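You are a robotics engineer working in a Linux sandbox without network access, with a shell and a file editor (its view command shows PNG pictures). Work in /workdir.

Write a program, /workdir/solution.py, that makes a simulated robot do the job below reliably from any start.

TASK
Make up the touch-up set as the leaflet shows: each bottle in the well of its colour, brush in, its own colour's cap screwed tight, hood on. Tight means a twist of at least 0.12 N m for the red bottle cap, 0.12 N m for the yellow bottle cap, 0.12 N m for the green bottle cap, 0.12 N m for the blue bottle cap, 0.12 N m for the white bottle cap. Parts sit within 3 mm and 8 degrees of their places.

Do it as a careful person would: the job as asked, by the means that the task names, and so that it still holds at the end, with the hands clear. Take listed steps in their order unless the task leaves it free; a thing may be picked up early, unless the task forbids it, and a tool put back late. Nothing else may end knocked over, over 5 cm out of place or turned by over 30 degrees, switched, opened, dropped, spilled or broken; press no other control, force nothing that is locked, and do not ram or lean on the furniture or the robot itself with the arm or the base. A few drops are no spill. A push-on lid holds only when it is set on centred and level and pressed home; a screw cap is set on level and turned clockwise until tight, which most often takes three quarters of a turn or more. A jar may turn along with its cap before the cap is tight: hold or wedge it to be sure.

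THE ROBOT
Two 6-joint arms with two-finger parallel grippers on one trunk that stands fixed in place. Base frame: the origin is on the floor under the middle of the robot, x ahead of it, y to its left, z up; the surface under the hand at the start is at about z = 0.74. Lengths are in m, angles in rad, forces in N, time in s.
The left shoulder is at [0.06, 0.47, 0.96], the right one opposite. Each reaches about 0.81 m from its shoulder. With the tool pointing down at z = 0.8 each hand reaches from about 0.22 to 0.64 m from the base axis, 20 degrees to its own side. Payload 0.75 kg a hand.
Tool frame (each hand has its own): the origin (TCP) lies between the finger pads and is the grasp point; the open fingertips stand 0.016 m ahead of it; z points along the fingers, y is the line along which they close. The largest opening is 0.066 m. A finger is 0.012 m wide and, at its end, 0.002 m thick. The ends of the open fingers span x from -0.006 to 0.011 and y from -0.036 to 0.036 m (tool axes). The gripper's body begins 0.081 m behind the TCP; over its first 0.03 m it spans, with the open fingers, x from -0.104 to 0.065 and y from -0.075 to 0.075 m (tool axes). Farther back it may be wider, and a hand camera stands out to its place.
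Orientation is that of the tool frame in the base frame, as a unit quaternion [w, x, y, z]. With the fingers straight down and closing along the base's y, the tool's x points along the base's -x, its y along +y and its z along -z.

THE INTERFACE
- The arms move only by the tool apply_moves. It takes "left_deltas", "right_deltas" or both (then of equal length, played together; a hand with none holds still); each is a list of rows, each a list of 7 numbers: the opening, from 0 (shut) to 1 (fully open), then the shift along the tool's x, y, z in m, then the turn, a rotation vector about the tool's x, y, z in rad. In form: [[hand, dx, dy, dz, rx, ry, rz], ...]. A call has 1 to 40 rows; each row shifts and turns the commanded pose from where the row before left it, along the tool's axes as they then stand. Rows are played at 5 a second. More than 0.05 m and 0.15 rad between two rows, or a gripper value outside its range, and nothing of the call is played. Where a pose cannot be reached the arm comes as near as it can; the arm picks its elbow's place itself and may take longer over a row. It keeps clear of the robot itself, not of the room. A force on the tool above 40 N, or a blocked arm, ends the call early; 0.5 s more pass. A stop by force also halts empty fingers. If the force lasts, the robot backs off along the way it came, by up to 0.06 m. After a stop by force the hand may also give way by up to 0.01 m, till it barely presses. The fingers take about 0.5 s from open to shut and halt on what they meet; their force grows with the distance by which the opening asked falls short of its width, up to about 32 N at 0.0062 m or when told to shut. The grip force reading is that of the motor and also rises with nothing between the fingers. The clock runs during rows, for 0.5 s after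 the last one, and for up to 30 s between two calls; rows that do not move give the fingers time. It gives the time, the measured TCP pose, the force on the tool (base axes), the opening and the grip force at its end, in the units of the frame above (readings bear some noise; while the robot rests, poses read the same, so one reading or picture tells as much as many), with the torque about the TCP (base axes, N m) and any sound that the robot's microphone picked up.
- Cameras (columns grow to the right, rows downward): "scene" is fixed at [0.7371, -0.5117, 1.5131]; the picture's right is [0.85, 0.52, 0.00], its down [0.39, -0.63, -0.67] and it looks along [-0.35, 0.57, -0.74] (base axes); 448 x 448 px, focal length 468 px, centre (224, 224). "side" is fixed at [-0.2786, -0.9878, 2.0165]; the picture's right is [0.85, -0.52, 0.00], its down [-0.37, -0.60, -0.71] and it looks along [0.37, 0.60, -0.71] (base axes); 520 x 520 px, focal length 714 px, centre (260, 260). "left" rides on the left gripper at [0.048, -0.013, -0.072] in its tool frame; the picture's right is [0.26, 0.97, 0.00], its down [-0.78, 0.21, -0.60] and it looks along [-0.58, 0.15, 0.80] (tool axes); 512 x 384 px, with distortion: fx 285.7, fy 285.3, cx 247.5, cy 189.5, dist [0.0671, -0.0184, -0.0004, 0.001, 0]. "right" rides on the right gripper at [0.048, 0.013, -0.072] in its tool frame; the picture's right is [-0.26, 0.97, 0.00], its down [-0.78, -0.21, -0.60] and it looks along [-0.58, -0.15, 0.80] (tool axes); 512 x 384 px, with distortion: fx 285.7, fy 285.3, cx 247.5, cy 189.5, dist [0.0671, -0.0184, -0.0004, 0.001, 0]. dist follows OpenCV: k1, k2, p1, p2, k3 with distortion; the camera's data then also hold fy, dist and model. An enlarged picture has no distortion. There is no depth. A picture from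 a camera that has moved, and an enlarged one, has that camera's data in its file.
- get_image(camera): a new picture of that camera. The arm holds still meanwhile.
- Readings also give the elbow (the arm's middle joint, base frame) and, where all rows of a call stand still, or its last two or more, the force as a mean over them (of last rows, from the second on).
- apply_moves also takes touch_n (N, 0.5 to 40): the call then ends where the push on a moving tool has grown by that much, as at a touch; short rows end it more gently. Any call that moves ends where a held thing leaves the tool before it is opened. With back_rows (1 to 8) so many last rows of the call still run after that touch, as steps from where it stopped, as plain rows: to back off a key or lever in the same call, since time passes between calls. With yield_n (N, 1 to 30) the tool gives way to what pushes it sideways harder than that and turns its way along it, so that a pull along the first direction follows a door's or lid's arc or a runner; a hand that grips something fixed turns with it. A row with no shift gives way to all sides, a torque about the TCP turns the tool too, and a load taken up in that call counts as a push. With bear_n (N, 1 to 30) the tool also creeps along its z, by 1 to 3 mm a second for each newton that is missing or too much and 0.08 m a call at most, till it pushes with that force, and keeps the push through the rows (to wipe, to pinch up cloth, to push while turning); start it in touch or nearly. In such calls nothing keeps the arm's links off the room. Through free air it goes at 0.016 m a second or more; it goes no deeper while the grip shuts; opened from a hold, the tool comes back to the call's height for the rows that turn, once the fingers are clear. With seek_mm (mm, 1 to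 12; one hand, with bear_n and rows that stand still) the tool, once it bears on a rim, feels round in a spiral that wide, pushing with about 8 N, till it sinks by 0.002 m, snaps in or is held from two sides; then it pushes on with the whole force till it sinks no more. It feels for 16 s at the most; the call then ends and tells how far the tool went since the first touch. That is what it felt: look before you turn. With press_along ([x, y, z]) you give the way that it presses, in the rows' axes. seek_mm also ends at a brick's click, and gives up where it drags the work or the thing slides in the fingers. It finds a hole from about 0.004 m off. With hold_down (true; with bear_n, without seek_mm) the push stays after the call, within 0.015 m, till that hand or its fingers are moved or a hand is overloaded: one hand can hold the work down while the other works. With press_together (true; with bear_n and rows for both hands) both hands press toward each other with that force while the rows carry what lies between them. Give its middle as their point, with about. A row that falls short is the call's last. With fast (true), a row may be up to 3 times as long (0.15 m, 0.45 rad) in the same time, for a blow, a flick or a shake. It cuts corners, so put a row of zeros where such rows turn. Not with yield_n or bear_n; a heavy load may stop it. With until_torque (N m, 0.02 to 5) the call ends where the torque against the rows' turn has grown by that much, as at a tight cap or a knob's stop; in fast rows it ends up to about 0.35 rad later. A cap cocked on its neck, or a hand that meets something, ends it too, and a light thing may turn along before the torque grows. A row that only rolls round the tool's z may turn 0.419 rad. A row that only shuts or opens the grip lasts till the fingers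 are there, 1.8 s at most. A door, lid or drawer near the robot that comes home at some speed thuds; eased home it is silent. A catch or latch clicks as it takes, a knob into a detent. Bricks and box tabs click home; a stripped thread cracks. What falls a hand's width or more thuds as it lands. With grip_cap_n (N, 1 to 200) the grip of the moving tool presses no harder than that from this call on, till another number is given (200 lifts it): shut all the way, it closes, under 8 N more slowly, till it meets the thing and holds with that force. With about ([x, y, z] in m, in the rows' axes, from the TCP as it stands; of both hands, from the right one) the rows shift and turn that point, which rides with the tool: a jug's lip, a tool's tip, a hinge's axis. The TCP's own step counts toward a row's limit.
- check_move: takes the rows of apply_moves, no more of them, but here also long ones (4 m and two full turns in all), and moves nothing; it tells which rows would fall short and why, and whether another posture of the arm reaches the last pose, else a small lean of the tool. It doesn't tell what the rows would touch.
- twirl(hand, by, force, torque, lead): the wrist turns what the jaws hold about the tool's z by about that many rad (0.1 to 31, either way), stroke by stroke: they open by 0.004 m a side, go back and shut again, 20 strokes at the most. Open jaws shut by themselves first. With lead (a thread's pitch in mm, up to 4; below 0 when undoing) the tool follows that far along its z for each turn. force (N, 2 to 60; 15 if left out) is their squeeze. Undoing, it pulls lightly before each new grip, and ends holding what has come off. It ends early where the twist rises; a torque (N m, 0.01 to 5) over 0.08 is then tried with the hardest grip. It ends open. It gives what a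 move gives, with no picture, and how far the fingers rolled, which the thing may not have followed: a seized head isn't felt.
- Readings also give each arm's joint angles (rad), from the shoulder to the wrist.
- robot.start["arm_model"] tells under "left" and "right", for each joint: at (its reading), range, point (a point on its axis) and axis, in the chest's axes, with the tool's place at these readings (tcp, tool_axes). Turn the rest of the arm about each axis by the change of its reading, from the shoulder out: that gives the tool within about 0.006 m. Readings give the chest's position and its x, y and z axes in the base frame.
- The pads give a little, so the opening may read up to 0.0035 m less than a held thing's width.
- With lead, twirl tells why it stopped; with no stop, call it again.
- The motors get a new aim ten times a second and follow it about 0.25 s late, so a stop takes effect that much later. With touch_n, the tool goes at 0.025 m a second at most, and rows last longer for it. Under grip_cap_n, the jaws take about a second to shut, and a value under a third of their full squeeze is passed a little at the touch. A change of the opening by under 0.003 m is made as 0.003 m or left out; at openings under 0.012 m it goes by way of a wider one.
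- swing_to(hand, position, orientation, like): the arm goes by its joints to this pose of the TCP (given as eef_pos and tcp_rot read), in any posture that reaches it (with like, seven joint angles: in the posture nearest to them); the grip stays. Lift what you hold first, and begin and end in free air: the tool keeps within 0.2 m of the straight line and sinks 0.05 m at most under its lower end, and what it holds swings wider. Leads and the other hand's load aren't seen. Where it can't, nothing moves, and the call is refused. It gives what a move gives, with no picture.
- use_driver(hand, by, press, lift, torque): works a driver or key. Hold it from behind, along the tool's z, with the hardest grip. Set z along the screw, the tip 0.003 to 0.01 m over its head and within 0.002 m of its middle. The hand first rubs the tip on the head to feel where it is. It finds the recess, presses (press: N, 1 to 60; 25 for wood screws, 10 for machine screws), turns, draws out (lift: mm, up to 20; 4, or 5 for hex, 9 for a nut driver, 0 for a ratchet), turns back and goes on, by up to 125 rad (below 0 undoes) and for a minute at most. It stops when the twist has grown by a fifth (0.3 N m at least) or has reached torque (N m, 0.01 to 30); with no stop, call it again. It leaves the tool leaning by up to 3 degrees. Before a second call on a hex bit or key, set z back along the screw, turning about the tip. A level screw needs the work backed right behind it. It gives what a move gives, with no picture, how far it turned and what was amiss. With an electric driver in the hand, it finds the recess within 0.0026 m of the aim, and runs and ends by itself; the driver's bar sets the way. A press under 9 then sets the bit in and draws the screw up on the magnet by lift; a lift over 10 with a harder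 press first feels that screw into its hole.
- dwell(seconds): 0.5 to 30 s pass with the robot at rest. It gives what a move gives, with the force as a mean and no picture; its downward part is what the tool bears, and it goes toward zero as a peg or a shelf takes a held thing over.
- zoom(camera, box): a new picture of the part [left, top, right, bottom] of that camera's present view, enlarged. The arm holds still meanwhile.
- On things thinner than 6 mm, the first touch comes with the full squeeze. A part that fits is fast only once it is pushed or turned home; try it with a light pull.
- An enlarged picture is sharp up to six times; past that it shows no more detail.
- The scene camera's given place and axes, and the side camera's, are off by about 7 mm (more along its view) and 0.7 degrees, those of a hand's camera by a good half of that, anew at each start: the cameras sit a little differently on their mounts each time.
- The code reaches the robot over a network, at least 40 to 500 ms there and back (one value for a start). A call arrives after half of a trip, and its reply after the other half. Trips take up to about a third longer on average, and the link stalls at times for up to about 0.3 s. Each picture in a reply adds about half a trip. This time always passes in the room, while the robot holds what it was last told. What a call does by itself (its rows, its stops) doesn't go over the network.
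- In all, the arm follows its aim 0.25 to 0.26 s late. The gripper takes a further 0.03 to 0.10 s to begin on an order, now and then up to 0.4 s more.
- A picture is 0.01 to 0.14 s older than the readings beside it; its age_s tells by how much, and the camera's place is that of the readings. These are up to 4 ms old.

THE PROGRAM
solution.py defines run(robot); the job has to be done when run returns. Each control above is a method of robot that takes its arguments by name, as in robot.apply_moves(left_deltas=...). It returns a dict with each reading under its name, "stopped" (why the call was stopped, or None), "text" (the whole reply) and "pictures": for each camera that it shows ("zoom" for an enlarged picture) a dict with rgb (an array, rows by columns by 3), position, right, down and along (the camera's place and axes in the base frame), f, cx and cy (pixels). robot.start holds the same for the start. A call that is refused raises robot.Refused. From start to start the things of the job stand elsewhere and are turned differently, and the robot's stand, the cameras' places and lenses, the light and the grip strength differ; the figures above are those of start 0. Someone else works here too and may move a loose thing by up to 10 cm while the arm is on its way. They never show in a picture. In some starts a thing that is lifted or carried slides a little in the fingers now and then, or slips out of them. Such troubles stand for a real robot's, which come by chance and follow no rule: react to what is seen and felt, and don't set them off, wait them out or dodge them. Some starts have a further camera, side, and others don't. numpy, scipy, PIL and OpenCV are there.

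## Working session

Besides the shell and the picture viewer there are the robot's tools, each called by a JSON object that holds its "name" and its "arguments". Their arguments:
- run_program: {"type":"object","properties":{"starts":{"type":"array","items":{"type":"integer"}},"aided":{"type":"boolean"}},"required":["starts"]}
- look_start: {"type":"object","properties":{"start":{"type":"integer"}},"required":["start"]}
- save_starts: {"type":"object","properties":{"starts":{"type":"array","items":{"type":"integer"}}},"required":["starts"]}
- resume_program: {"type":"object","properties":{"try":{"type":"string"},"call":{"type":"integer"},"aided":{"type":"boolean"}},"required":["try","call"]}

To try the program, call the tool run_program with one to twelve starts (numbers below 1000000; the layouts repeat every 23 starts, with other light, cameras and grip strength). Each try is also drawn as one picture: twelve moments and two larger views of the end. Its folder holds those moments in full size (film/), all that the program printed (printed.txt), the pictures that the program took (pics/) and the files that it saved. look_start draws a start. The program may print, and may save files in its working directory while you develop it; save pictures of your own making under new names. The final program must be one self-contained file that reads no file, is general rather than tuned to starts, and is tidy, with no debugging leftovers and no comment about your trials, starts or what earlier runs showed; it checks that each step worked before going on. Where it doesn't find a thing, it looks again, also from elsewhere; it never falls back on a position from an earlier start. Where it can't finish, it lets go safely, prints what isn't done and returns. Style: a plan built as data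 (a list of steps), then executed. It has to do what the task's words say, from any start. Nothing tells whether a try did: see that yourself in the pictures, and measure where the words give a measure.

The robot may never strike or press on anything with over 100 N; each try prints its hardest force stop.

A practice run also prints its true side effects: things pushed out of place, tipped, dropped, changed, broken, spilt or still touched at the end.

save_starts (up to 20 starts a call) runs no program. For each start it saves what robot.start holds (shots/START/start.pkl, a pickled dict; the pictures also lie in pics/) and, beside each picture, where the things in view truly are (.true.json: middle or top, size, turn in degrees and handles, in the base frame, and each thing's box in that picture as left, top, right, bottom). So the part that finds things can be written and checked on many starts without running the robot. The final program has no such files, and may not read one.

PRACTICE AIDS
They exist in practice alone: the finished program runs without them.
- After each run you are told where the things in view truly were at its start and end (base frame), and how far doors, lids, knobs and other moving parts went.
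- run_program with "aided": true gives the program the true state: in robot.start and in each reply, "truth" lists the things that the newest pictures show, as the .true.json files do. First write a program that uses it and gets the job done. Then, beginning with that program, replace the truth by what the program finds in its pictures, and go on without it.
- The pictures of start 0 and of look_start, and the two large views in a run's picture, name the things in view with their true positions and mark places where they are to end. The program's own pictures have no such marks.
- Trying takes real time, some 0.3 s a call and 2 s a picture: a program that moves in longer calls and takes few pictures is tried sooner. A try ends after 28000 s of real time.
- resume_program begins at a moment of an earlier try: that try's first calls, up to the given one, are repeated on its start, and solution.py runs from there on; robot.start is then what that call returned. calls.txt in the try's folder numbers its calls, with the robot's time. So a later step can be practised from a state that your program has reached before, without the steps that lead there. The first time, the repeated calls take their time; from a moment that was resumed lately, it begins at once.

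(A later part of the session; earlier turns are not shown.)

```bash
cd /workdir && cat src/00_head.py src/10_geometry.py src/20_shapes.py src/30_vision.py
```

```text
"""Make up the touch-up set: bottles into their wells, brushes in, caps screwed on, hood on."""
import collections
import contextlib
import copy
import itertools
from dataclasses import dataclass

import cv2
import numpy as np
from scipy import linalg, ndimage
from scipy.spatial import ConvexHull
from scipy.spatial.transform import Rotation

MM = 0.001
DEG = np.pi / 180
X, Y, Z = np.eye(3)
DOWN = np.diag([-1.0, 1, -1])


def TRACE(*args):
    pass
# ---------------------------------------------------------------- poses

def frame(rot=np.eye(3), at=(0, 0, 0)):
    pose = np.eye(4)
    pose[:3, :3], pose[:3, 3] = rot, at
    return pose


def inv(pose):
    rot = pose[:3, :3].T
    return frame(rot, -rot @ pose[:3, 3])


def carry(pose, points):
    return np.asarray(points) @ pose[:3, :3].T + pose[:3, 3]


def turn(vector):
    return cv2.Rodrigues(np.array(vector, float))[0]


def turn_of(rot):
    return Rotation.from_matrix(rot).as_rotvec()


def shift(by):
    return frame(at=by)


def raised(pose, by):
    return shift(Z * by) @ pose


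def spin(vector, about=(0, 0, 0)):
    rot = turn(vector)
    return frame(rot, about - rot @ about)


def nudged(pose, delta):
    """The pose shifted by delta[:3] and turned about its own origin by delta[3:], in the outer axes."""
    return frame(turn(delta[3:]) @ pose[:3, :3], pose[:3, 3] + delta[:3])


def gap(a, b):
    """The delta that nudges pose a to pose b."""
    return np.r_[b[:3, 3] - a[:3, 3], turn_of(b[:3, :3] @ a[:3, :3].T)]


def unit(v):
    return np.asarray(v, float) / (np.linalg.norm(v) + 1e-12)


def length(v):
    return float(np.linalg.norm(v))


def swing(a, b):
    """The shortest turn that takes direction a to direction b."""
    axis = np.cross(a, b)
    return unit(axis) * np.arctan2(length(axis), np.dot(a, b))


def wrap(angle):
    return (angle + np.pi) % (2 * np.pi) - np.pi


def heading(v):
    return float(np.arctan2(v[1], v[0]))


def level(angle):
    return np.array([np.cos(angle), np.sin(angle), 0.0])


YAWS = np.array([spin(Z * k * 15 * DEG) for k in range(24)])


# ---------------------------------------------------------------- convex pieces

class Piece:
    """A convex solid, or a flat mark that faces one way. `look` names how it stands out in a picture."""

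    def __init__(self, points, look=None, facing=None, coarse=None):
        self.points, self.look, self.facing = np.array(points, float), look, facing
        self.middle = self.points.mean(0)
        self.radius = np.linalg.norm(self.points - self.middle, axis=1).max()
        self.box = np.array(list(itertools.product(*zip(self.points.min(0), self.points.max(0)))))
        self.planes = None
        if facing is None:
            hull = ConvexHull(self.points if coarse is None else coarse)
            self.planes = np.unique(hull.equations.round(6), axis=0)

    def distance(self, points):
        """Distance of points from the solid, negative inside; a little short beside its edges."""
        return (points @ self.planes[:, :3].T + self.planes[:, 3]).max(-1)

    def hides(self, points, eye, grow):
        """Whether the solid, grown by `grow`, lies between each point and the eye."""
        start = points @ self.planes[:, :3].T + self.planes[:, 3] - grow
        slope = (eye - points) @ self.planes[:, :3].T
        cross = -start / np.where(abs(slope) < 1e-12, 1e-12, slope)
        enter = np.where(slope < 0, cross, 0).max(1)
        leave = np.where(slope >= 0, cross, 1).min(1)
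        return enter < leave


def ring(radius, z, sides=40):
    a = np.arange(sides) * 2 * np.pi / sides
    return np.c_[radius * np.cos(a), radius * np.sin(a), np.full(sides, z)] * MM


def lathe(profile, look):
    """A round solid about z from (radius, z) pairs in mm."""
    return Piece(np.vstack([ring(r, z) for r, z in profile]), look,
                 coarse=np.vstack([ring(r, z, 12) for r, z in profile]))


def disc(radius, z, look, facing=Z):
    return Piece(ring(radius, z), look, facing)


def corners(xs, ys, zs):
    return np.array(list(itertools.product(xs, ys, zs)), float) * MM


def block(xs, ys, zs, look=None):
    return Piece(corners(xs, ys, zs), look)


def rounded(xs, ys, zs, radius):
    """Points on a box (mm) with rounded edges."""
    ways = np.array([unit(w) for w in itertools.product((0, 0.45, 1), repeat=3) if max(w) == 1])
    signs = corners((-1, 1), (-1, 1), (-1, 1)) / MM
    inner = corners(xs, ys, zs) - signs * radius * MM
    return (inner[:, None] + signs[:, None] * ways * radius * MM).reshape(-1, 3)
# ---------------------------------------------------------------- the things, in mm, each about its own middle

COLOURS = ('white', 'blue', 'green', 'yellow', 'red')
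TABLE_Z, BOARD_Z, TRAY_Z = 0.740, 0.752, 0.782
WELL_PITCH = 50


def bottle_shape(colour):
    return [Piece(rounded((-15, 15), (-15, 15), (-28.5, 18.5), 3), colour, coarse=corners((-15, 15), (-15, 15), (-28.5, 18))),
            lathe([(8.9, 18.5), (8.9, 28.5)], 'pale'),
            disc(5.6, 28.5, 'dark')]


def cap_shape(colour):
    return [lathe([(13, -13.5), (13, 12), (11.5, 13.5)], colour),
            disc(11.5, 13.5, 'edge'),
            disc(10.5, -13.5, 'dark', -Z)]


def brush_shape(_):
    return [lathe([(8, 15), (8, 26), (7, 27)], 'white'),
            lathe([(2, 8), (4, 12), (4, 15)], 'white'),
            lathe([(2, -15.6), (2, 8)], 'white'),
            lathe([(1, -26.7), (2.4, -22.5), (2.4, -15.6)], 'dark')]


def tray_shape():
    """The origin lies in the middle of the top, the wells along y."""
    pieces = [block((-23.8, 23.8), (-125.7, 125.7), (-20, -0.4), 'dark'), block((-27.7, 27.7), (-129.5, 129.5), (-29.2, -20), 'dark')]
    for k, colour in enumerate(COLOURS):
        y, look = (k - 2) * WELL_PITCH, 'bright' if colour == 'white' else colour
        pieces += [Piece(corners((side * 16.2, side * 23.3), (y - 15.1, y + 15.1), (0,)), look, Z) for side in (1, -1)]
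        pieces.append(Piece(corners((-24.2,), (y - 21, y + 21), (-13.1, -3)), look, -X))
    return pieces


def rack_shape():
    """The rack and the cleats, which are fixed to the board round the tray."""
    pieces = [block((-115, -85), (-100, 100), (5.7, 13.7))]
    for side in (1, -1):
        pieces += [block((-115, -85), (side * 100, side * 110), (-30, 13.7)), block((-20, 20), (side * 131, side * 143), (-30, -21))]
        pieces += [block((end * 29, end * 41), (side * 95, side * 125), (-30, -21)) for end in (1, -1)]
    return pieces + [Piece(ring(4.3, 13.75, 16) + np.array([-100, k * 40, 0]) * MM, 'dark', Z) for k in range(-2, 3)]


# The bench, in the tray's frame.
TRAY = tray_shape()
BOARD = block((-199, 120), (-360, 360), (-42, -30))
TABLE = block((-235, 600), (-900, 620), (-80, -42))
LEAFLET = Piece(np.vstack([corners((150, 400), (-250, 230), (-42,)), corners((290, 400), (-250, 230), (240,))]))
BENCH = TRAY + rack_shape() + [BOARD, LEAFLET, TABLE]


def finger_shape(opening):
    """Both fingers in the tool frame, `opening` m apart."""
    wedge = np.vstack([corners((-1.9, 8.1), (0, 1.7), (16,)), corners((-21.2, 18.8), (25.7,), (-38,)),
                       corners((-25.5, 21.2), (6.5, 26.1), (-50,))])
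    bulge = np.vstack([ring(9.55, y, 16)[:, [0, 2, 1]] + np.array([x, 0, z]) * MM
                       for x, z in ((-16.4, -51.3), (17.65, -49.5)) for y in (6.6, 26.1)])
    foot = corners((-19, 21), (6, 26), (-81, -58))
    return [Piece((points + Y * opening / 2) * (1, side, 1), look)
            for side in (1, -1) for points, look in ((wedge, 'dark'), (bulge, 'dark'), (foot, None))]


def hood_shape(_):
    """The long side lies along y."""
    return [Piece(rounded((-7, 7), (-25, 25), (31.5, 49.5), 2.5), 'dark', coarse=corners((-7, 7), (-25, 25), (31.5, 49.5))),
            block((-28, 28), (-130, 130), (-49.5, 31.5))]


def gripper_balls(opening, mount):
    """Points and balls that outline the gripper in the tool frame: rows of x, y, z and radius."""
    balls = []
    for z in (16, 11, 6, 0, -7, -15, -24, -34, -44, -54, -61):
        low, high = np.interp(z, (-61, -52, 16), (-21, -26, -1.9)), np.interp(z, (-61, -50, -38, 16), (22, 27, 20, 8.1))
        inner, outer = np.interp(z, (-50, 16), (6.5, 0)), np.interp(z, (-38, 16), (26, 1.7))
        xs, ys = np.linspace(low, high, 3 if z > -10 else 4), np.linspace(inner, outer, 2 if z > -10 else 3)
        rim = [(x, y) for x in xs for y in ys if x in xs[[0, -1]] or y in ys[[0, -1]]]
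        balls += [(x, way * (y + opening / MM / 2), z, 0) for x, y in rim for way in (1, -1)]
    balls += [(x, y, -87, 12) for x in (-10, 10) for y in np.linspace(-67, 67, 7)]
    balls += [(x, y, z, 11) for x, z in ((-95, -107), (-99, -120), (-82, -112), (-68, -119), (-73, -131)) for y in (-12, 12)]
    balls += [(*carry(mount, -0.008 * Z) / MM, 14), (32, mount[1, 3] / MM, -90, 12), (-44, 0, -126, 16)]
    balls += [(0, 0, z, 36) for z in (-125, -160, -200)]
    return np.array(balls) * MM


def skin(shape):
    """Points all over a shape's solids."""
    points = []
    for piece in shape:
        if piece.planes is not None:
            low, high = piece.box[0], piece.box[-1]
            counts = np.clip((high - low) / 0.008, 1, 12).astype(int) + 2
            grid = np.array(list(itertools.product(*map(np.linspace, low, high, counts))))
            ways = grid[((grid == low) | (grid == high)).any(1)] - piece.middle
            slopes = ways @ piece.planes[:, :3].T / -(piece.planes[:, :3] @ piece.middle + piece.planes[:, 3])
            points.append(piece.middle + ways / slopes.max(1, keepdims=True))
    return np.vstack(points)


SHAPES = {'bottle': bottle_shape, 'brush': brush_shape, 'cap': cap_shape, 'hood': hood_shape}
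SKINS = {kind: skin(shape('white')) for kind, shape in SHAPES.items()}
# ---------------------------------------------------------------- pictures

class View:
    """A picture without distortion, with its camera's pose in the base frame."""

    def __init__(self, picture):
        self.rgb = cv2.GaussianBlur(picture['rgb'].astype(np.float32), (0, 0), 0.7)
        self.height, self.width = self.rgb.shape[:2]
        self.f, self.centre = picture['f'], np.array([picture['cx'], picture['cy']]) - 0.5
        u, _, vt = np.linalg.svd(np.c_[picture['right'], picture['down'], picture['along']])
        self.told = frame(u @ vt, picture['position'])
        self.pose = self.told
        self.screens = []

    @property
    def eye(self):
        return self.pose[:3, 3]

    def project(self, points):
        local = carry(inv(self.pose), points)
        depth = local[..., 2]
        return self.centre + self.f * local[..., :2] / np.maximum(depth, 1e-3)[..., None], depth

    def ray(self, pixel):
        flat = (np.asarray(pixel, float) - self.centre) / self.f
        return np.concatenate([flat, np.ones(flat.shape[:-1] + (1,))], -1) @ self.pose[:3, :3].T

    def on_level(self, pixel, z):
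        ray = self.ray(pixel)
        return self.eye + ray * ((z - self.eye[2]) / np.minimum(ray[..., 2], -1e-3))[..., None]

    def inside(self, pixels, margin=0):
        return ((pixels >= margin) & (pixels <= np.array([self.width, self.height]) - 1 - margin)).all(-1)

    def sample(self, pixels):
        grid = np.asarray(pixels, np.float32).reshape(-1, np.shape(pixels)[-2], 2)
        values = cv2.remap(self.rgb, grid, None, cv2.INTER_LINEAR, borderMode=cv2.BORDER_REPLICATE)
        return values.reshape(np.shape(pixels)[:-1] + (3,))

    def cover(self, solids, grow=0):
        """The pixels on which the (piece, pose) solids lie, and `grow` more round them."""
        mask = np.zeros((self.height, self.width), np.uint8)
        for piece, pose in solids:
            local = carry(inv(self.pose) @ pose, piece.points) - 0.01 * Z
            front, back = local[local[:, 2] > 0][:, None], local[local[:, 2] <= 0]
            cuts = front + (back - front) * front[..., 2:] / (front - back)[..., 2:]
            local = np.vstack([front[:, 0], cuts.reshape(-1, 3)]) + 0.01 * Z
            if len(local):
                pixels = (self.centre + self.f * local[:, :2] / local[:, 2:]) * 4
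                cv2.fillConvexPoly(mask, cv2.convexHull(pixels.round().astype(np.int32)), 1, shift=2)
        size = 2 * abs(grow) + 1
        return (cv2.dilate if grow > 0 else cv2.erode)(mask, np.ones((size, size), np.uint8)) > 0

    def depths(self, solids):
        """For each pixel, the depth at which it meets the first of the (piece, pose) solids."""
        depth = np.full((self.height, self.width), np.inf, np.float32)
        for piece, pose in solids:
            rows, columns = np.nonzero(self.cover([(piece, pose)]))
            heights = piece.planes[:, :3] @ carry(inv(pose), self.eye) + piece.planes[:, 3]
            slopes = self.ray(np.c_[columns, rows]) @ (pose[:3, :3] @ piece.planes[heights > 0, :3].T)
            meets = (heights[heights > 0] / np.maximum(-slopes, 1e-6)).max(1, initial=0)
            depth[rows, columns] = np.minimum(depth[rows, columns], meets)
        return depth

    def sees(self, points, solids=(), grow=0.001):
        """Whether each point is in the picture, with none of the (piece, pose) solids before it."""
        pixels, depth = self.project(points)
        seen = self.inside(pixels, 2) & (depth > 0.02)
        for piece, pose in itertools.chain(solids, self.screens):
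            if piece.planes is None or not seen.any():
                continue
            back = inv(pose)
            local, eye = carry(back, points[seen]), carry(back, self.eye)
            way = local - eye
            along = np.clip(way @ (piece.middle - eye) / (way * way).sum(1), 0, 1)
            if np.linalg.norm(eye + along[:, None] * way - piece.middle, axis=1).min() < piece.radius + grow:
                seen[seen] = ~piece.hides(local, eye, grow)
        return seen


def tones(rgb):
    """Brightness, red over green and green over blue, as logarithms."""
    log = np.log(rgb + 12)
    return np.stack([np.log(rgb.mean(-1) + 12), log[..., 0] - log[..., 1], log[..., 1] - log[..., 2]], -1)


# The way in `tones` by which a piece differs from what lies round it.
LOOKS = {'red': (0, 1, 0), 'green': (0, -1, 0), 'blue': (0, -0.3, -0.8), 'yellow': (0.2, 0, 1),
         'white': (1.2, -0.3, -1.2), 'pale': (1, 0, 0), 'bright': (0.8, 0, 0), 'dark': (-1, 0, 0), 'edge': (0, 0, 0)}


def outline(shape, pose, view, solids=(), count=160):
    """Points on the visible rims of a shape's pieces: base-frame places, outward normals in the picture, looks."""
    eye = carry(inv(pose), view.eye)
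    rims = []
    for piece in shape:
        if piece.look is None or piece.facing is not None and piece.facing @ unit(eye - piece.middle) < 0.15:
            continue
        pixels, depth = view.project(carry(pose, piece.points))
        if depth.min() < 0.005:
            continue
        loop = cv2.convexHull(pixels.astype(np.float32), returnPoints=False)[:, 0]
        steps = np.roll(pixels[loop], -1, 0) - pixels[loop]
        rims.append((piece, loop, steps, np.linalg.norm(steps, axis=1) + 1e-9))
    spacing = np.clip(sum(rim[3].sum() for rim in rims) / count, 2.5, 14)
    found = [(np.zeros((0, 3)), np.zeros((0, 2)), np.zeros((0, 3)))]
    for piece, loop, steps, sizes in rims:
        ends = np.cumsum(sizes)
        marks = np.arange(spacing / 2, ends[-1], spacing)
        k = np.searchsorted(ends, marks)
        part = (1 - (ends[k] - marks) / sizes[k])[:, None]
        points = piece.points[loop[k]] * (1 - part) + piece.points[np.roll(loop, -1)[k]] * part
        keep = np.ones(len(points), bool)
        for other in shape:
            if other is not piece and other.planes is not None and piece.facing is None:
                keep &= ~other.hides(points, eye, 0.1 * MM)
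            elif other.planes is not None and other is not piece:
                keep &= ~other.hides(points, eye, -0.2 * MM)
        normals = np.c_[steps[k, 1], -steps[k, 0]] / sizes[k, None]
        found.append((carry(pose, points[keep]), normals[keep], np.tile(LOOKS[piece.look], (keep.sum(), 1))))
    points, normals, looks = (np.concatenate(column) for column in zip(*found))
    seen = view.sees(points, solids)
    return points[seen], normals[seen], looks[seen]


def edge_profiles(view, pixels, normals, looks, reach):
    """For each rim point, how much like the wanted edge the picture is at each pixel along its normal (0 to 1),
    and where exactly that edge lies."""
    offsets = np.arange(-reach - 3, reach + 4)
    line = pixels[:, None] + offsets[:, None] * normals[:, None]
    across = normals[:, None, ::-1] * (1.2, -1.2)
    rgb = (view.sample(line - across) + view.sample(line) + view.sample(line + across)) / 3
    slope = np.linalg.norm(rgb[:, 2:] - rgb[:, :-2], axis=-1)
    before, here, after = slope[:, 1:-3], slope[:, 2:-2], slope[:, 3:-1]
    tone = tones(rgb)
    step = (tone[:, :-6] + tone[:, 1:-5] - tone[:, 5:-1] - tone[:, 6:]) / 2
    wanted = np.where(looks.any(1)[:, None], np.einsum('nok,nk->no', step, looks), np.linalg.norm(step, axis=-1))
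    strength = np.clip(wanted / 0.22, 0, 1) * 0.75 + 0.25 * np.clip(np.linalg.norm(step, axis=-1) / 0.3, 0, 1)
    strength *= (here >= before) & (here > after) & view.inside(line[:, 3:-3], 2)
    strength *= here / (here + 8) * np.sqrt(here / (here.max(1, keepdims=True) + 1e-6)) ** 0.5
    exact = offsets[3:-3] + np.clip(0.5 * (before - after) / np.minimum(before - 2 * here + after, -1e-6), -0.5, 0.5)
    return strength, exact


def rim_motion(view, points, normals, about):
    """Pixels by which each rim point moves along its normal for a nudge of the shape about a point."""
    local = carry(inv(view.pose), points)
    depth = local[:, 2:]
    pull = view.f / depth * np.c_[normals, -(normals * local[:, :2]).sum(1, keepdims=True) / depth]
    pull = pull @ view.pose[:3, :3].T
    return np.c_[pull, np.cross(points - about, pull)]


@dataclass
class Fit:
    pose: np.ndarray
    support: float = 0.0                    # share of the visible rim that lies on edges
    count: int = 0                          # visible rim points
    spread: np.ndarray = None               # covariance of a nudge of the pose
    hold: float = 0.0                       # that share for the rim that fixes the pose in its least certain direction


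def spread_of(shifts, turns, axes=np.eye(3)):
    """Covariance of a nudge from its standard deviations in mm and degrees along the given axes."""
    sizes = np.r_[np.broadcast_to(shifts, 3) * MM, np.broadcast_to(turns, 3) * DEG]
    root = np.kron(np.eye(2), axes) * np.maximum(sizes, 1e-6)
    return root @ root.T


def search(shape, pose, views, spread, solids, dice):
    """The pose within the spread whose rim lies best on edges, by ever narrower random trials, and how many pixels it moved."""
    root = np.linalg.cholesky(spread)
    motions, profiles = [], []
    rims = [(view, *outline(shape, pose, view, solids, 110)) for view in views]
    rims = [(view, points, normals, looks, rim_motion(view, points, normals, pose[:3, 3]) @ root)
            for view, points, normals, looks in rims if len(points)]
    if not rims:
        return pose, 0
    reach = int(np.clip(2.6 * max(np.linalg.norm(rim[4], axis=1).max() for rim in rims), 4, 90))
    for view, points, normals, looks, motion in rims:
        profiles.append(edge_profiles(view, view.project(points)[0], normals, looks, reach)[0])
        motions.append(motion)
    motion, profile = np.concatenate(motions).astype(np.float32), np.concatenate(profiles).astype(np.float32)
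    profile = np.pad(profile, ((0, 0), (1, 1)))
    rows = np.arange(len(profile)) * profile.shape[1]
    stiffness = motion.T @ motion / len(motion)
    trials = dice.normal(size=(1500, 6)) * 1.2
    trials[0] = 0
    blur = max(reach / 9, 1.5)
    while True:
        soft = profile.copy()
        for k in range(1, int(2 * blur) + 1):
            fade = np.float32(np.exp(-0.5 * (k / blur) ** 2))
            soft[:, k:] = np.maximum(soft[:, k:], profile[:, :-k] * fade)
            soft[:, :-k] = np.maximum(soft[:, :-k], profile[:, k:] * fade)
        soft[:, [0, -1]] = 0
        where = np.clip(trials.astype(np.float32) @ motion.T + (reach + 1.5), 0, 2 * reach + 2).astype(np.int32)
        score = soft.ravel()[where + rows].mean(1) - 0.004 * (trials ** 2).sum(1)
        best = trials[np.argsort(-score)[:25]]
        if blur < 1.2:
            return nudged(pose, root @ best[0]), abs(motion @ best[0]).max()
        jitter = np.linalg.cholesky(np.linalg.inv(np.eye(6) * 4 + stiffness * 3 / blur ** 2))
        trials = np.vstack([best, np.repeat(best, 24, 0) + dice.normal(size=(600, 6)) @ jitter.T])
        blur /= 1.6


def fit_shape(shape, guess, views, spread, solids=(), start=None, seek=True):
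    """Lay a shape's rim on the edges in the views, near a guess with the given spread."""
    pose = guess if start is None else start
    dice = np.random.default_rng(0)
    for _ in range(3 * seek):
        pose, moved = search(shape, pose, views, spread, solids, dice)
        if moved < 5:
            break
    prior = np.linalg.inv(spread)
    for width in (2.5, 1.6, 1.0, 0.8):
        motions, strengths, places, plain = [], [], [], []
        for view in views:
            points, normals, looks = outline(shape, pose, view, solids)
            if len(points):
                strength, exact = edge_profiles(view, view.project(points)[0], normals, looks, 6)
                motions.append(rim_motion(view, points, normals, pose[:3, 3]))
                strengths.append(strength)
                places.append(exact)
                plain.append(looks.any(1))
        if sum(map(len, motions)) < 8:
            return Fit(pose, spread=spread)
        motion, strength, exact, plain = map(np.concatenate, (motions, strengths, places, plain))
        delta, owed, rows = np.zeros(6), gap(pose, guess), np.arange(len(motion))
        for _ in range(4):
            miss = exact - (motion @ delta)[:, None]
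            weights = strength / (1 + (miss / width) ** 2) ** 2
            pick = weights.argmax(1)
            weight, place = weights[rows, pick], exact[rows, pick]
            trust = weight / max(width, 1.0) ** 2 * min(1, 25 / len(motion))
            firmness = (motion.T * trust) @ motion + prior
            delta = np.linalg.solve(firmness, (motion.T * trust) @ place + prior @ owed)
        pose = nudged(pose, delta)
        on_edge = strength * (abs(exact - (motion @ delta)[:, None]) < 1.5)
    support, pushes = np.clip(on_edge.max(1) / 0.5, 0, 1)[plain], motion[plain, :3]
    whole = pushes.T @ pushes
    slack = np.eye(3) * (0.02 * np.trace(whole) + 1)
    hold = linalg.eigvalsh((pushes.T * support) @ pushes + slack, whole + slack)[0]
    return Fit(pose, support.sum() / max(len(support), 1), len(support), np.linalg.inv(firmness), hold)


def fit_well(shape, guess, views, spread, solids=(), tries=8):
    """The best of several fits that set out from here and there within the spread."""
    dice, fits = np.random.default_rng(1), []
    for k in range(tries):
        start = nudged(guess, dice.multivariate_normal(np.zeros(6), spread) * (k > 0))
        fits.append(fit_shape(shape, guess, views, spread, solids, start))
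        if fits[-1].support > 0.78 and fits[-1].hold > 0.72 or not fits[0].count:
            break
    return max(fits, key=lambda fit: (fit.support + fit.hold) * min(fit.count / max(fits[0].count, 1) * 1.5, 1))
```

```bash
cd /workdir && cat src/40_arm.py src/50_calibration.py
```

```text
# ---------------------------------------------------------------- the arm's joints

SIDES = {'left': 1, 'right': -1}
UPPER_ARM, FOREARM, HAND = np.array([0.0596, 0, 0.2999]), 0.3, 0.1998
LOWEST = np.array([-1.9, -1.4, 0.60, -2.6, 0.33, -2.95])
HIGHEST = np.array([1.9, 1.19, 2.90, 2.6, 2.10, 2.95])
FULL_OPENING = 0.066
STIFFNESS = np.array([200, 285, 245, 40, 40, 10])       # N m per rad


def links(shoulder, q):
    """Each joint's axis and a point on it, and the tool's pose. Both arms count their angles as the right one does."""
    rot, at, axes, points = np.eye(3), shoulder, [], []
    for angle, axis, reach in zip(q, (Z, Y, Y, Z, Y, Z), (0 * Z, UPPER_ARM, FOREARM * Z, 0 * Z, HAND * Z, 0 * Z)):
        axes.append(rot @ axis)
        points.append(at)
        rot = rot @ turn(axis * angle)
        at = at + rot @ reach
    return np.array(axes), np.array(points), frame(rot, at)


def jacobian(shoulder, q, point=None):
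    """The nudge of the tool, about the point or else its own origin, for a turn of each joint."""
    axes, points, tool = links(shoulder, q)
    return np.c_[np.cross(axes, (tool[:3, 3] if point is None else point) - points), axes].T


def joints_for(shoulder, poses):
    """Joint angles for one tool pose or many, with the elbow up and the wrist unflipped; not a number where out of reach."""
    poses = np.asarray(poses)
    wrist = poses[..., :3, 3] - HAND * poses[..., :3, 2] - shoulder
    out, far, upper = np.hypot(wrist[..., 0], wrist[..., 1]), np.linalg.norm(wrist, axis=-1), length(UPPER_ARM)
    crook = np.arctan2(UPPER_ARM[0], UPPER_ARM[2])
    with np.errstate(invalid='ignore'):
        bend = np.arccos((far ** 2 - upper ** 2 - FOREARM ** 2) / (2 * upper * FOREARM))
    waist = np.arctan2(wrist[..., 1], wrist[..., 0])
    lift = np.arctan2(out, wrist[..., 2]) - np.arctan2(FOREARM * np.sin(bend), upper + FOREARM * np.cos(bend)) - crook
    pitch, zero = lift + bend + crook, np.zeros_like(waist)
    cw, sw, cp, sp = np.cos(waist), np.sin(waist), np.cos(pitch), np.sin(pitch)
    back = np.stack([np.stack([cw * cp, sw * cp, -sp], -1), np.stack([-sw, cw, zero], -1),
                     np.stack([cw * sp, sw * sp, cp], -1)], -2)
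    m = back @ poses[..., :3, :3]
    return np.stack([waist, lift, bend + crook, np.arctan2(m[..., 1, 2], m[..., 0, 2]),
                     np.arccos(np.clip(m[..., 2, 2], -1, 1)), np.arctan2(m[..., 2, 1], -m[..., 2, 0])], -1)


def room_to_limits(q):
    """The least angle between any joint and the end of the range in which it works well."""
    return np.nan_to_num(np.minimum(q - LOWEST, HIGHEST - q).min(-1), nan=-1.0)


def give(shoulder, q):
    """How far each joint sags under the arm's weight, and how far friction lets it trail its aim."""
    axes, points, tool = links(shoulder, q)
    hand = 8.3 * np.cross(carry(tool, (-0.012, 0, -0.12)) - points, -Z)
    arm = np.cross(8.8 * (points[2] - points[1]) + 4.0 * (points[3] - points[1]), -Z) @ axes[1]
    load = (hand * axes).sum(1) + arm * np.eye(6)[1]
    sag = load * (0, 3.3, 0.8, 6, 6, 0) + (0, 0, 3.5, 0, 0, 0)
    return sag * 0.001, (np.array([2.5, 10, 8, 3.5, 4.5, 4.5]) + abs(load) * (0, 1.1, 0, 0, 0, 0)) * 0.001


def eased(count):
    """Shares of a way for so many rows, setting out and arriving gently."""
    speed = np.minimum(np.minimum(np.arange(count) + 1.0, 0.75 * (count - np.arange(count)) - 0.35), 2)
    return np.cumsum(speed) / speed.sum()


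class Trouble(Exception):
    """A step did not go as it should."""


class Cornered(Trouble):
    """The fingers can't get at a thing."""


class Arm:
    """One arm. Its poses and joint angles are the true ones: the readings plus the errors that calibration finds."""

    def __init__(self, robot, side):
        self.robot, self.side = robot, side
        self.mounting = np.array([0.06, 0.47 * SIDES[side], 0.96])
        self.errors = np.zeros(15)                      # joints' zeros, the camera's mount, the shoulder's place
        self.habit = np.zeros((2, 6))                   # what each joint was seen to trail beyond `give`, falling and rising
        self.lean = np.zeros(6)                         # the side of its friction on which each joint rests
        self.opening = FULL_OPENING
        self.held, self.held_width, self.aim, self.aim_known = None, 0, None, False
        self.note(robot.start)
        self.told_mount = inv(links(self.mounting, self.reading)[2]) @ View(robot.start['pictures'][side]).told

    @property
    def shoulder(self):
        return self.mounting + self.errors[12:]

    @property
    def mount(self):
        return nudged(self.told_mount, self.errors[6:12])

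    @property
    def joints(self):
        return self.reading + self.errors[:6]

    @property
    def pose(self):
        return self.pose_at(self.joints)

    def pose_at(self, joints):
        return links(self.shoulder, joints)[2]

    def joints_at(self, poses):
        return joints_for(self.shoulder, poses)

    def solids(self):
        """A generous outline of the arm, for what it hides from a camera."""
        _, points, tool = links(self.shoulder, self.joints)
        joints, cube = [points[1] - 0.15 * Z, *points[1:4], carry(tool, -0.12 * Z)], corners(*[(-48, 48)] * 3)
        limbs = [(Piece(np.vstack([a + cube, b + cube])), np.eye(4)) for a, b in itertools.pairwise(joints)]
        hand = [block((-25, 25), (-80, 80), (-135, -70)), block((-112, 70), (-30, 30), (-145, -62))]
        return limbs + [(piece, tool) for piece in hand + finger_shape(self.width)]

    def note(self, reply):
        mirror = -SIDES[self.side]
        self.reading = np.array(reply[self.side + '_joint angles'])[[0, 1, 3, 4, 5, 6]] * (mirror, 1, 1, mirror, 1, mirror)
        self.width = reply[self.side + '_finger_gap']
        self.torque = np.array(reply[self.side + '_wrist_torque'])
        self.force = np.array(reply[self.side + '_contact_force'])
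        self.reply = reply

    def note_camera(self, told):
        """A picture tells the arm's pose afresh."""
        slope = jacobian(self.mounting, self.reading)
        miss = gap(links(self.mounting, self.reading)[2], told @ inv(self.told_mount))
        self.reading = self.reading + np.linalg.solve(slope.T @ slope + 1e-4 * np.eye(6), slope.T @ miss)

    def take_aim(self):
        """Give the motors a known aim that keeps the arm where it is."""
        self.aim, self.lean = self.reading - give(self.mounting, self.reading)[0], np.zeros(6)
        pose = links(self.mounting, self.aim)[2]
        x, y, z, w = Rotation.from_matrix(pose[:3, :3]).as_quat()
        try:
            self.note(self.robot.swing_to(hand=self.side, position=pose[:3, 3].tolist(), orientation=[w, x, y, z]))
        except self.robot.Refused:
            self.aim = self.reading
        self.aim_known = True

    def play(self, aims, **options):
        """Send the motors through these aims, a row or more for each. Returns why the robot stopped short, if it did."""
        rows, at = [], links(self.mounting, self.aim)[2]
        for aim in aims:
            whole = gap(at, links(self.mounting, aim)[2])
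            parts = int(max(length(whole[:3]) / 0.047, length(whole[3:]) / 0.142)) + 1
            for k in range(1, parts + 1):
                pose = links(self.mounting, self.aim + (aim - self.aim) * k / parts)[2]
                step, at = inv(at) @ pose, pose
                rows.append([self.opening / FULL_OPENING, *step[:3, 3].tolist(), *turn_of(step[:3, :3]).tolist()])
            self.aim = aim
        for k in range(0, len(rows), 40):
            self.note(self.robot.apply_moves(**{self.side + '_deltas': rows[k:k + 40]}, **options))
            if self.reply['stopped']:
                self.aim, self.lean, self.aim_known = self.reading, np.zeros(6), False
                return self.reply['stopped']
            if self.held and self.width < 0.4 * self.held_width:
                return 'the fingers are empty'
        return None

    def follow(self, path, force=None, **options):
        """Move through these joint angles, a row for each, aiming past them by the joints' sag and friction.
        With a force (N, base axes), the tool also bears that hard on what it meets."""
        if not np.isfinite(path).all():
            raise Trouble('out of reach')
        if not self.aim_known:
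            self.take_aim()
        aims, start = [], self.reading
        edge = start
        for joints in path:
            wanted = joints - self.errors[:6]
            moving = abs(wanted - edge) > 0.0009
            self.lean = np.where(moving, np.sign(wanted - edge), self.lean)
            edge = np.where(moving, wanted, edge)
            sag, trail = give(self.mounting, wanted)
            habit = np.where(self.lean > 0, self.habit[1], self.habit[0])
            aim = wanted - sag + trail * self.lean - habit
            if force is None:
                aims.append(np.where(edge != start, aim, self.aim))
            else:
                aims.append(aim + jacobian(self.shoulder, joints)[:3].T @ force / STIFFNESS)
        stopped = self.play(aims, **options)
        if force is None and not stopped:
            sure = abs(edge - start) > 0.004
            self.habit[(self.lean > 0).astype(int), np.arange(6)] += 0.3 * sure * np.clip(self.reading - wanted, -0.01, 0.01)
        return stopped

    def line(self, start, goal, stride=0.02):
        """Joint angles along the straight way between two poses."""
        whole = gap(start, goal)
        count = int(max(length(whole[:3]) / stride, length(whole[3:]) / (5 * stride)) + 2)
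        return list(self.joints_at([nudged(start, whole * share) for share in eased(count)]))

    def slide(self, goal, stride=0.02, **options):
        if stopped := self.follow(self.line(self.pose, goal, stride), **options):
            raise Trouble(f'the {self.side} arm stopped: {stopped}')

    def grip(self, opening):
        self.opening = float(np.clip(opening, 0, FULL_OPENING))
        self.play([self.aim])
# ---------------------------------------------------------------- calibration

class Calibration:
    """Finds the arms' errors and the tray's place together, from all pictures of the tray and the fingers so far."""

    ARM_SPREAD = np.r_[np.array([0.7, 0.4, 0.4, 2, 2, 2]) * DEG, [4 * MM] * 3, [0.25 * DEG] * 3, [1.2 * MM] * 3]
    TRAY_SPREAD = np.array([15 * MM, 15 * MM, 0.2 * MM, 0.03 * DEG, 0.03 * DEG, 2 * DEG])

    def __init__(self, arms, tray_guess):
        self.arms, self.guess, self.tray = list(arms), tray_guess, tray_guess
        self.sightings, self.mounts = [], {}
        self.covariance = np.diag(np.r_[self.ARM_SPREAD, self.ARM_SPREAD, self.TRAY_SPREAD] ** 2)
        self.known, self.known_firmness = np.zeros(36), np.linalg.inv(self.covariance)

    @property
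    def state(self):
        return np.r_[self.arms[0].errors, self.arms[1].errors, gap(self.guess, self.tray)]

    def settle(self):
        """Sum up the pictures so far, and allow that the tray may slide a little from here on."""
        self.covariance[30:, 30:] += spread_of((0.5, 0.5, 0), (0, 0, 0.15))
        self.known, self.known_firmness = self.state, np.linalg.inv(self.covariance)
        self.sightings, self.mounts = [], {}

    def saw_fingers(self, arm, mount, spread):
        self.mounts[arm.side] = gap(arm.told_mount, mount), np.linalg.inv(spread + spread_of(0.3, 0.1))
        self.solve()

    def saw_tray(self, arm, view, fit):
        firmness = np.linalg.inv(fit.spread + spread_of(0.35, 0.08))
        self.sightings.append((arm, view.reading, inv(view.pose) @ fit.pose, firmness))
        self.solve()

    def camera_slope(self, arm, reading, point):
        """The camera's pose, and how errors nudge what it sees at a point, relative to the tray's own nudge."""
        joints = reading + arm.errors[:6]
        tool = arm.pose_at(joints)
        camera, axes = tool @ arm.mount, tool[:3, :3]
        point = carry(camera, point)
        first = 15 * self.arms.index(arm)
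        slope = np.zeros((6, 36))
        slope[:, first:first + 6] = jacobian(arm.shoulder, joints, point)
        slope[:3, first + 6:first + 9] = axes
        slope[:, first + 9:first + 12] = np.c_[np.cross(axes.T, point - camera[:3, 3]), axes.T].T
        slope[:3, first + 12:first + 15] = np.eye(3)
        return camera, slope

    def doubt(self, arm, point):
        """Covariance of the pose in which this arm's camera now shows something at a point, as against the tray."""
        slope = self.camera_slope(arm, arm.reading, carry(inv(arm.pose @ arm.mount), point))[1]
        slope[:, 30:] = -np.eye(6)
        slope[:3, 33:] = np.cross(point - self.tray[:3, 3], np.eye(3)).T
        return slope @ self.covariance @ slope.T + spread_of(0.5, 0.15)

    def solve(self):
        for _ in range(3):
            state = self.state
            firmness, pull = self.known_firmness.copy(), self.known_firmness @ (self.known - state)
            for k, arm in enumerate(self.arms):
                if arm.side in self.mounts:
                    seen, weight = self.mounts[arm.side]
                    part = slice(15 * k + 6, 15 * k + 12)
                    firmness[part, part] += weight
                    pull[part] += weight @ (seen - state[part])
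            for arm, reading, seen, weight in self.sightings:
                camera, slope = self.camera_slope(arm, reading, seen[:3, 3])
                slope[:, 30:] = -np.eye(6)
                miss = gap(camera @ seen, self.tray)
                oddity = miss @ np.linalg.solve(np.linalg.inv(weight) + slope @ self.covariance @ slope.T, miss)
                weight = weight / (1 + oddity / 15)
                firmness += slope.T @ weight @ slope
                pull += slope.T @ weight @ miss
            self.covariance = np.linalg.inv(firmness)
            state += self.covariance @ pull
            self.arms[0].errors, self.arms[1].errors = state[:15], state[15:30]
            self.tray = nudged(self.guess, state[30:])
```

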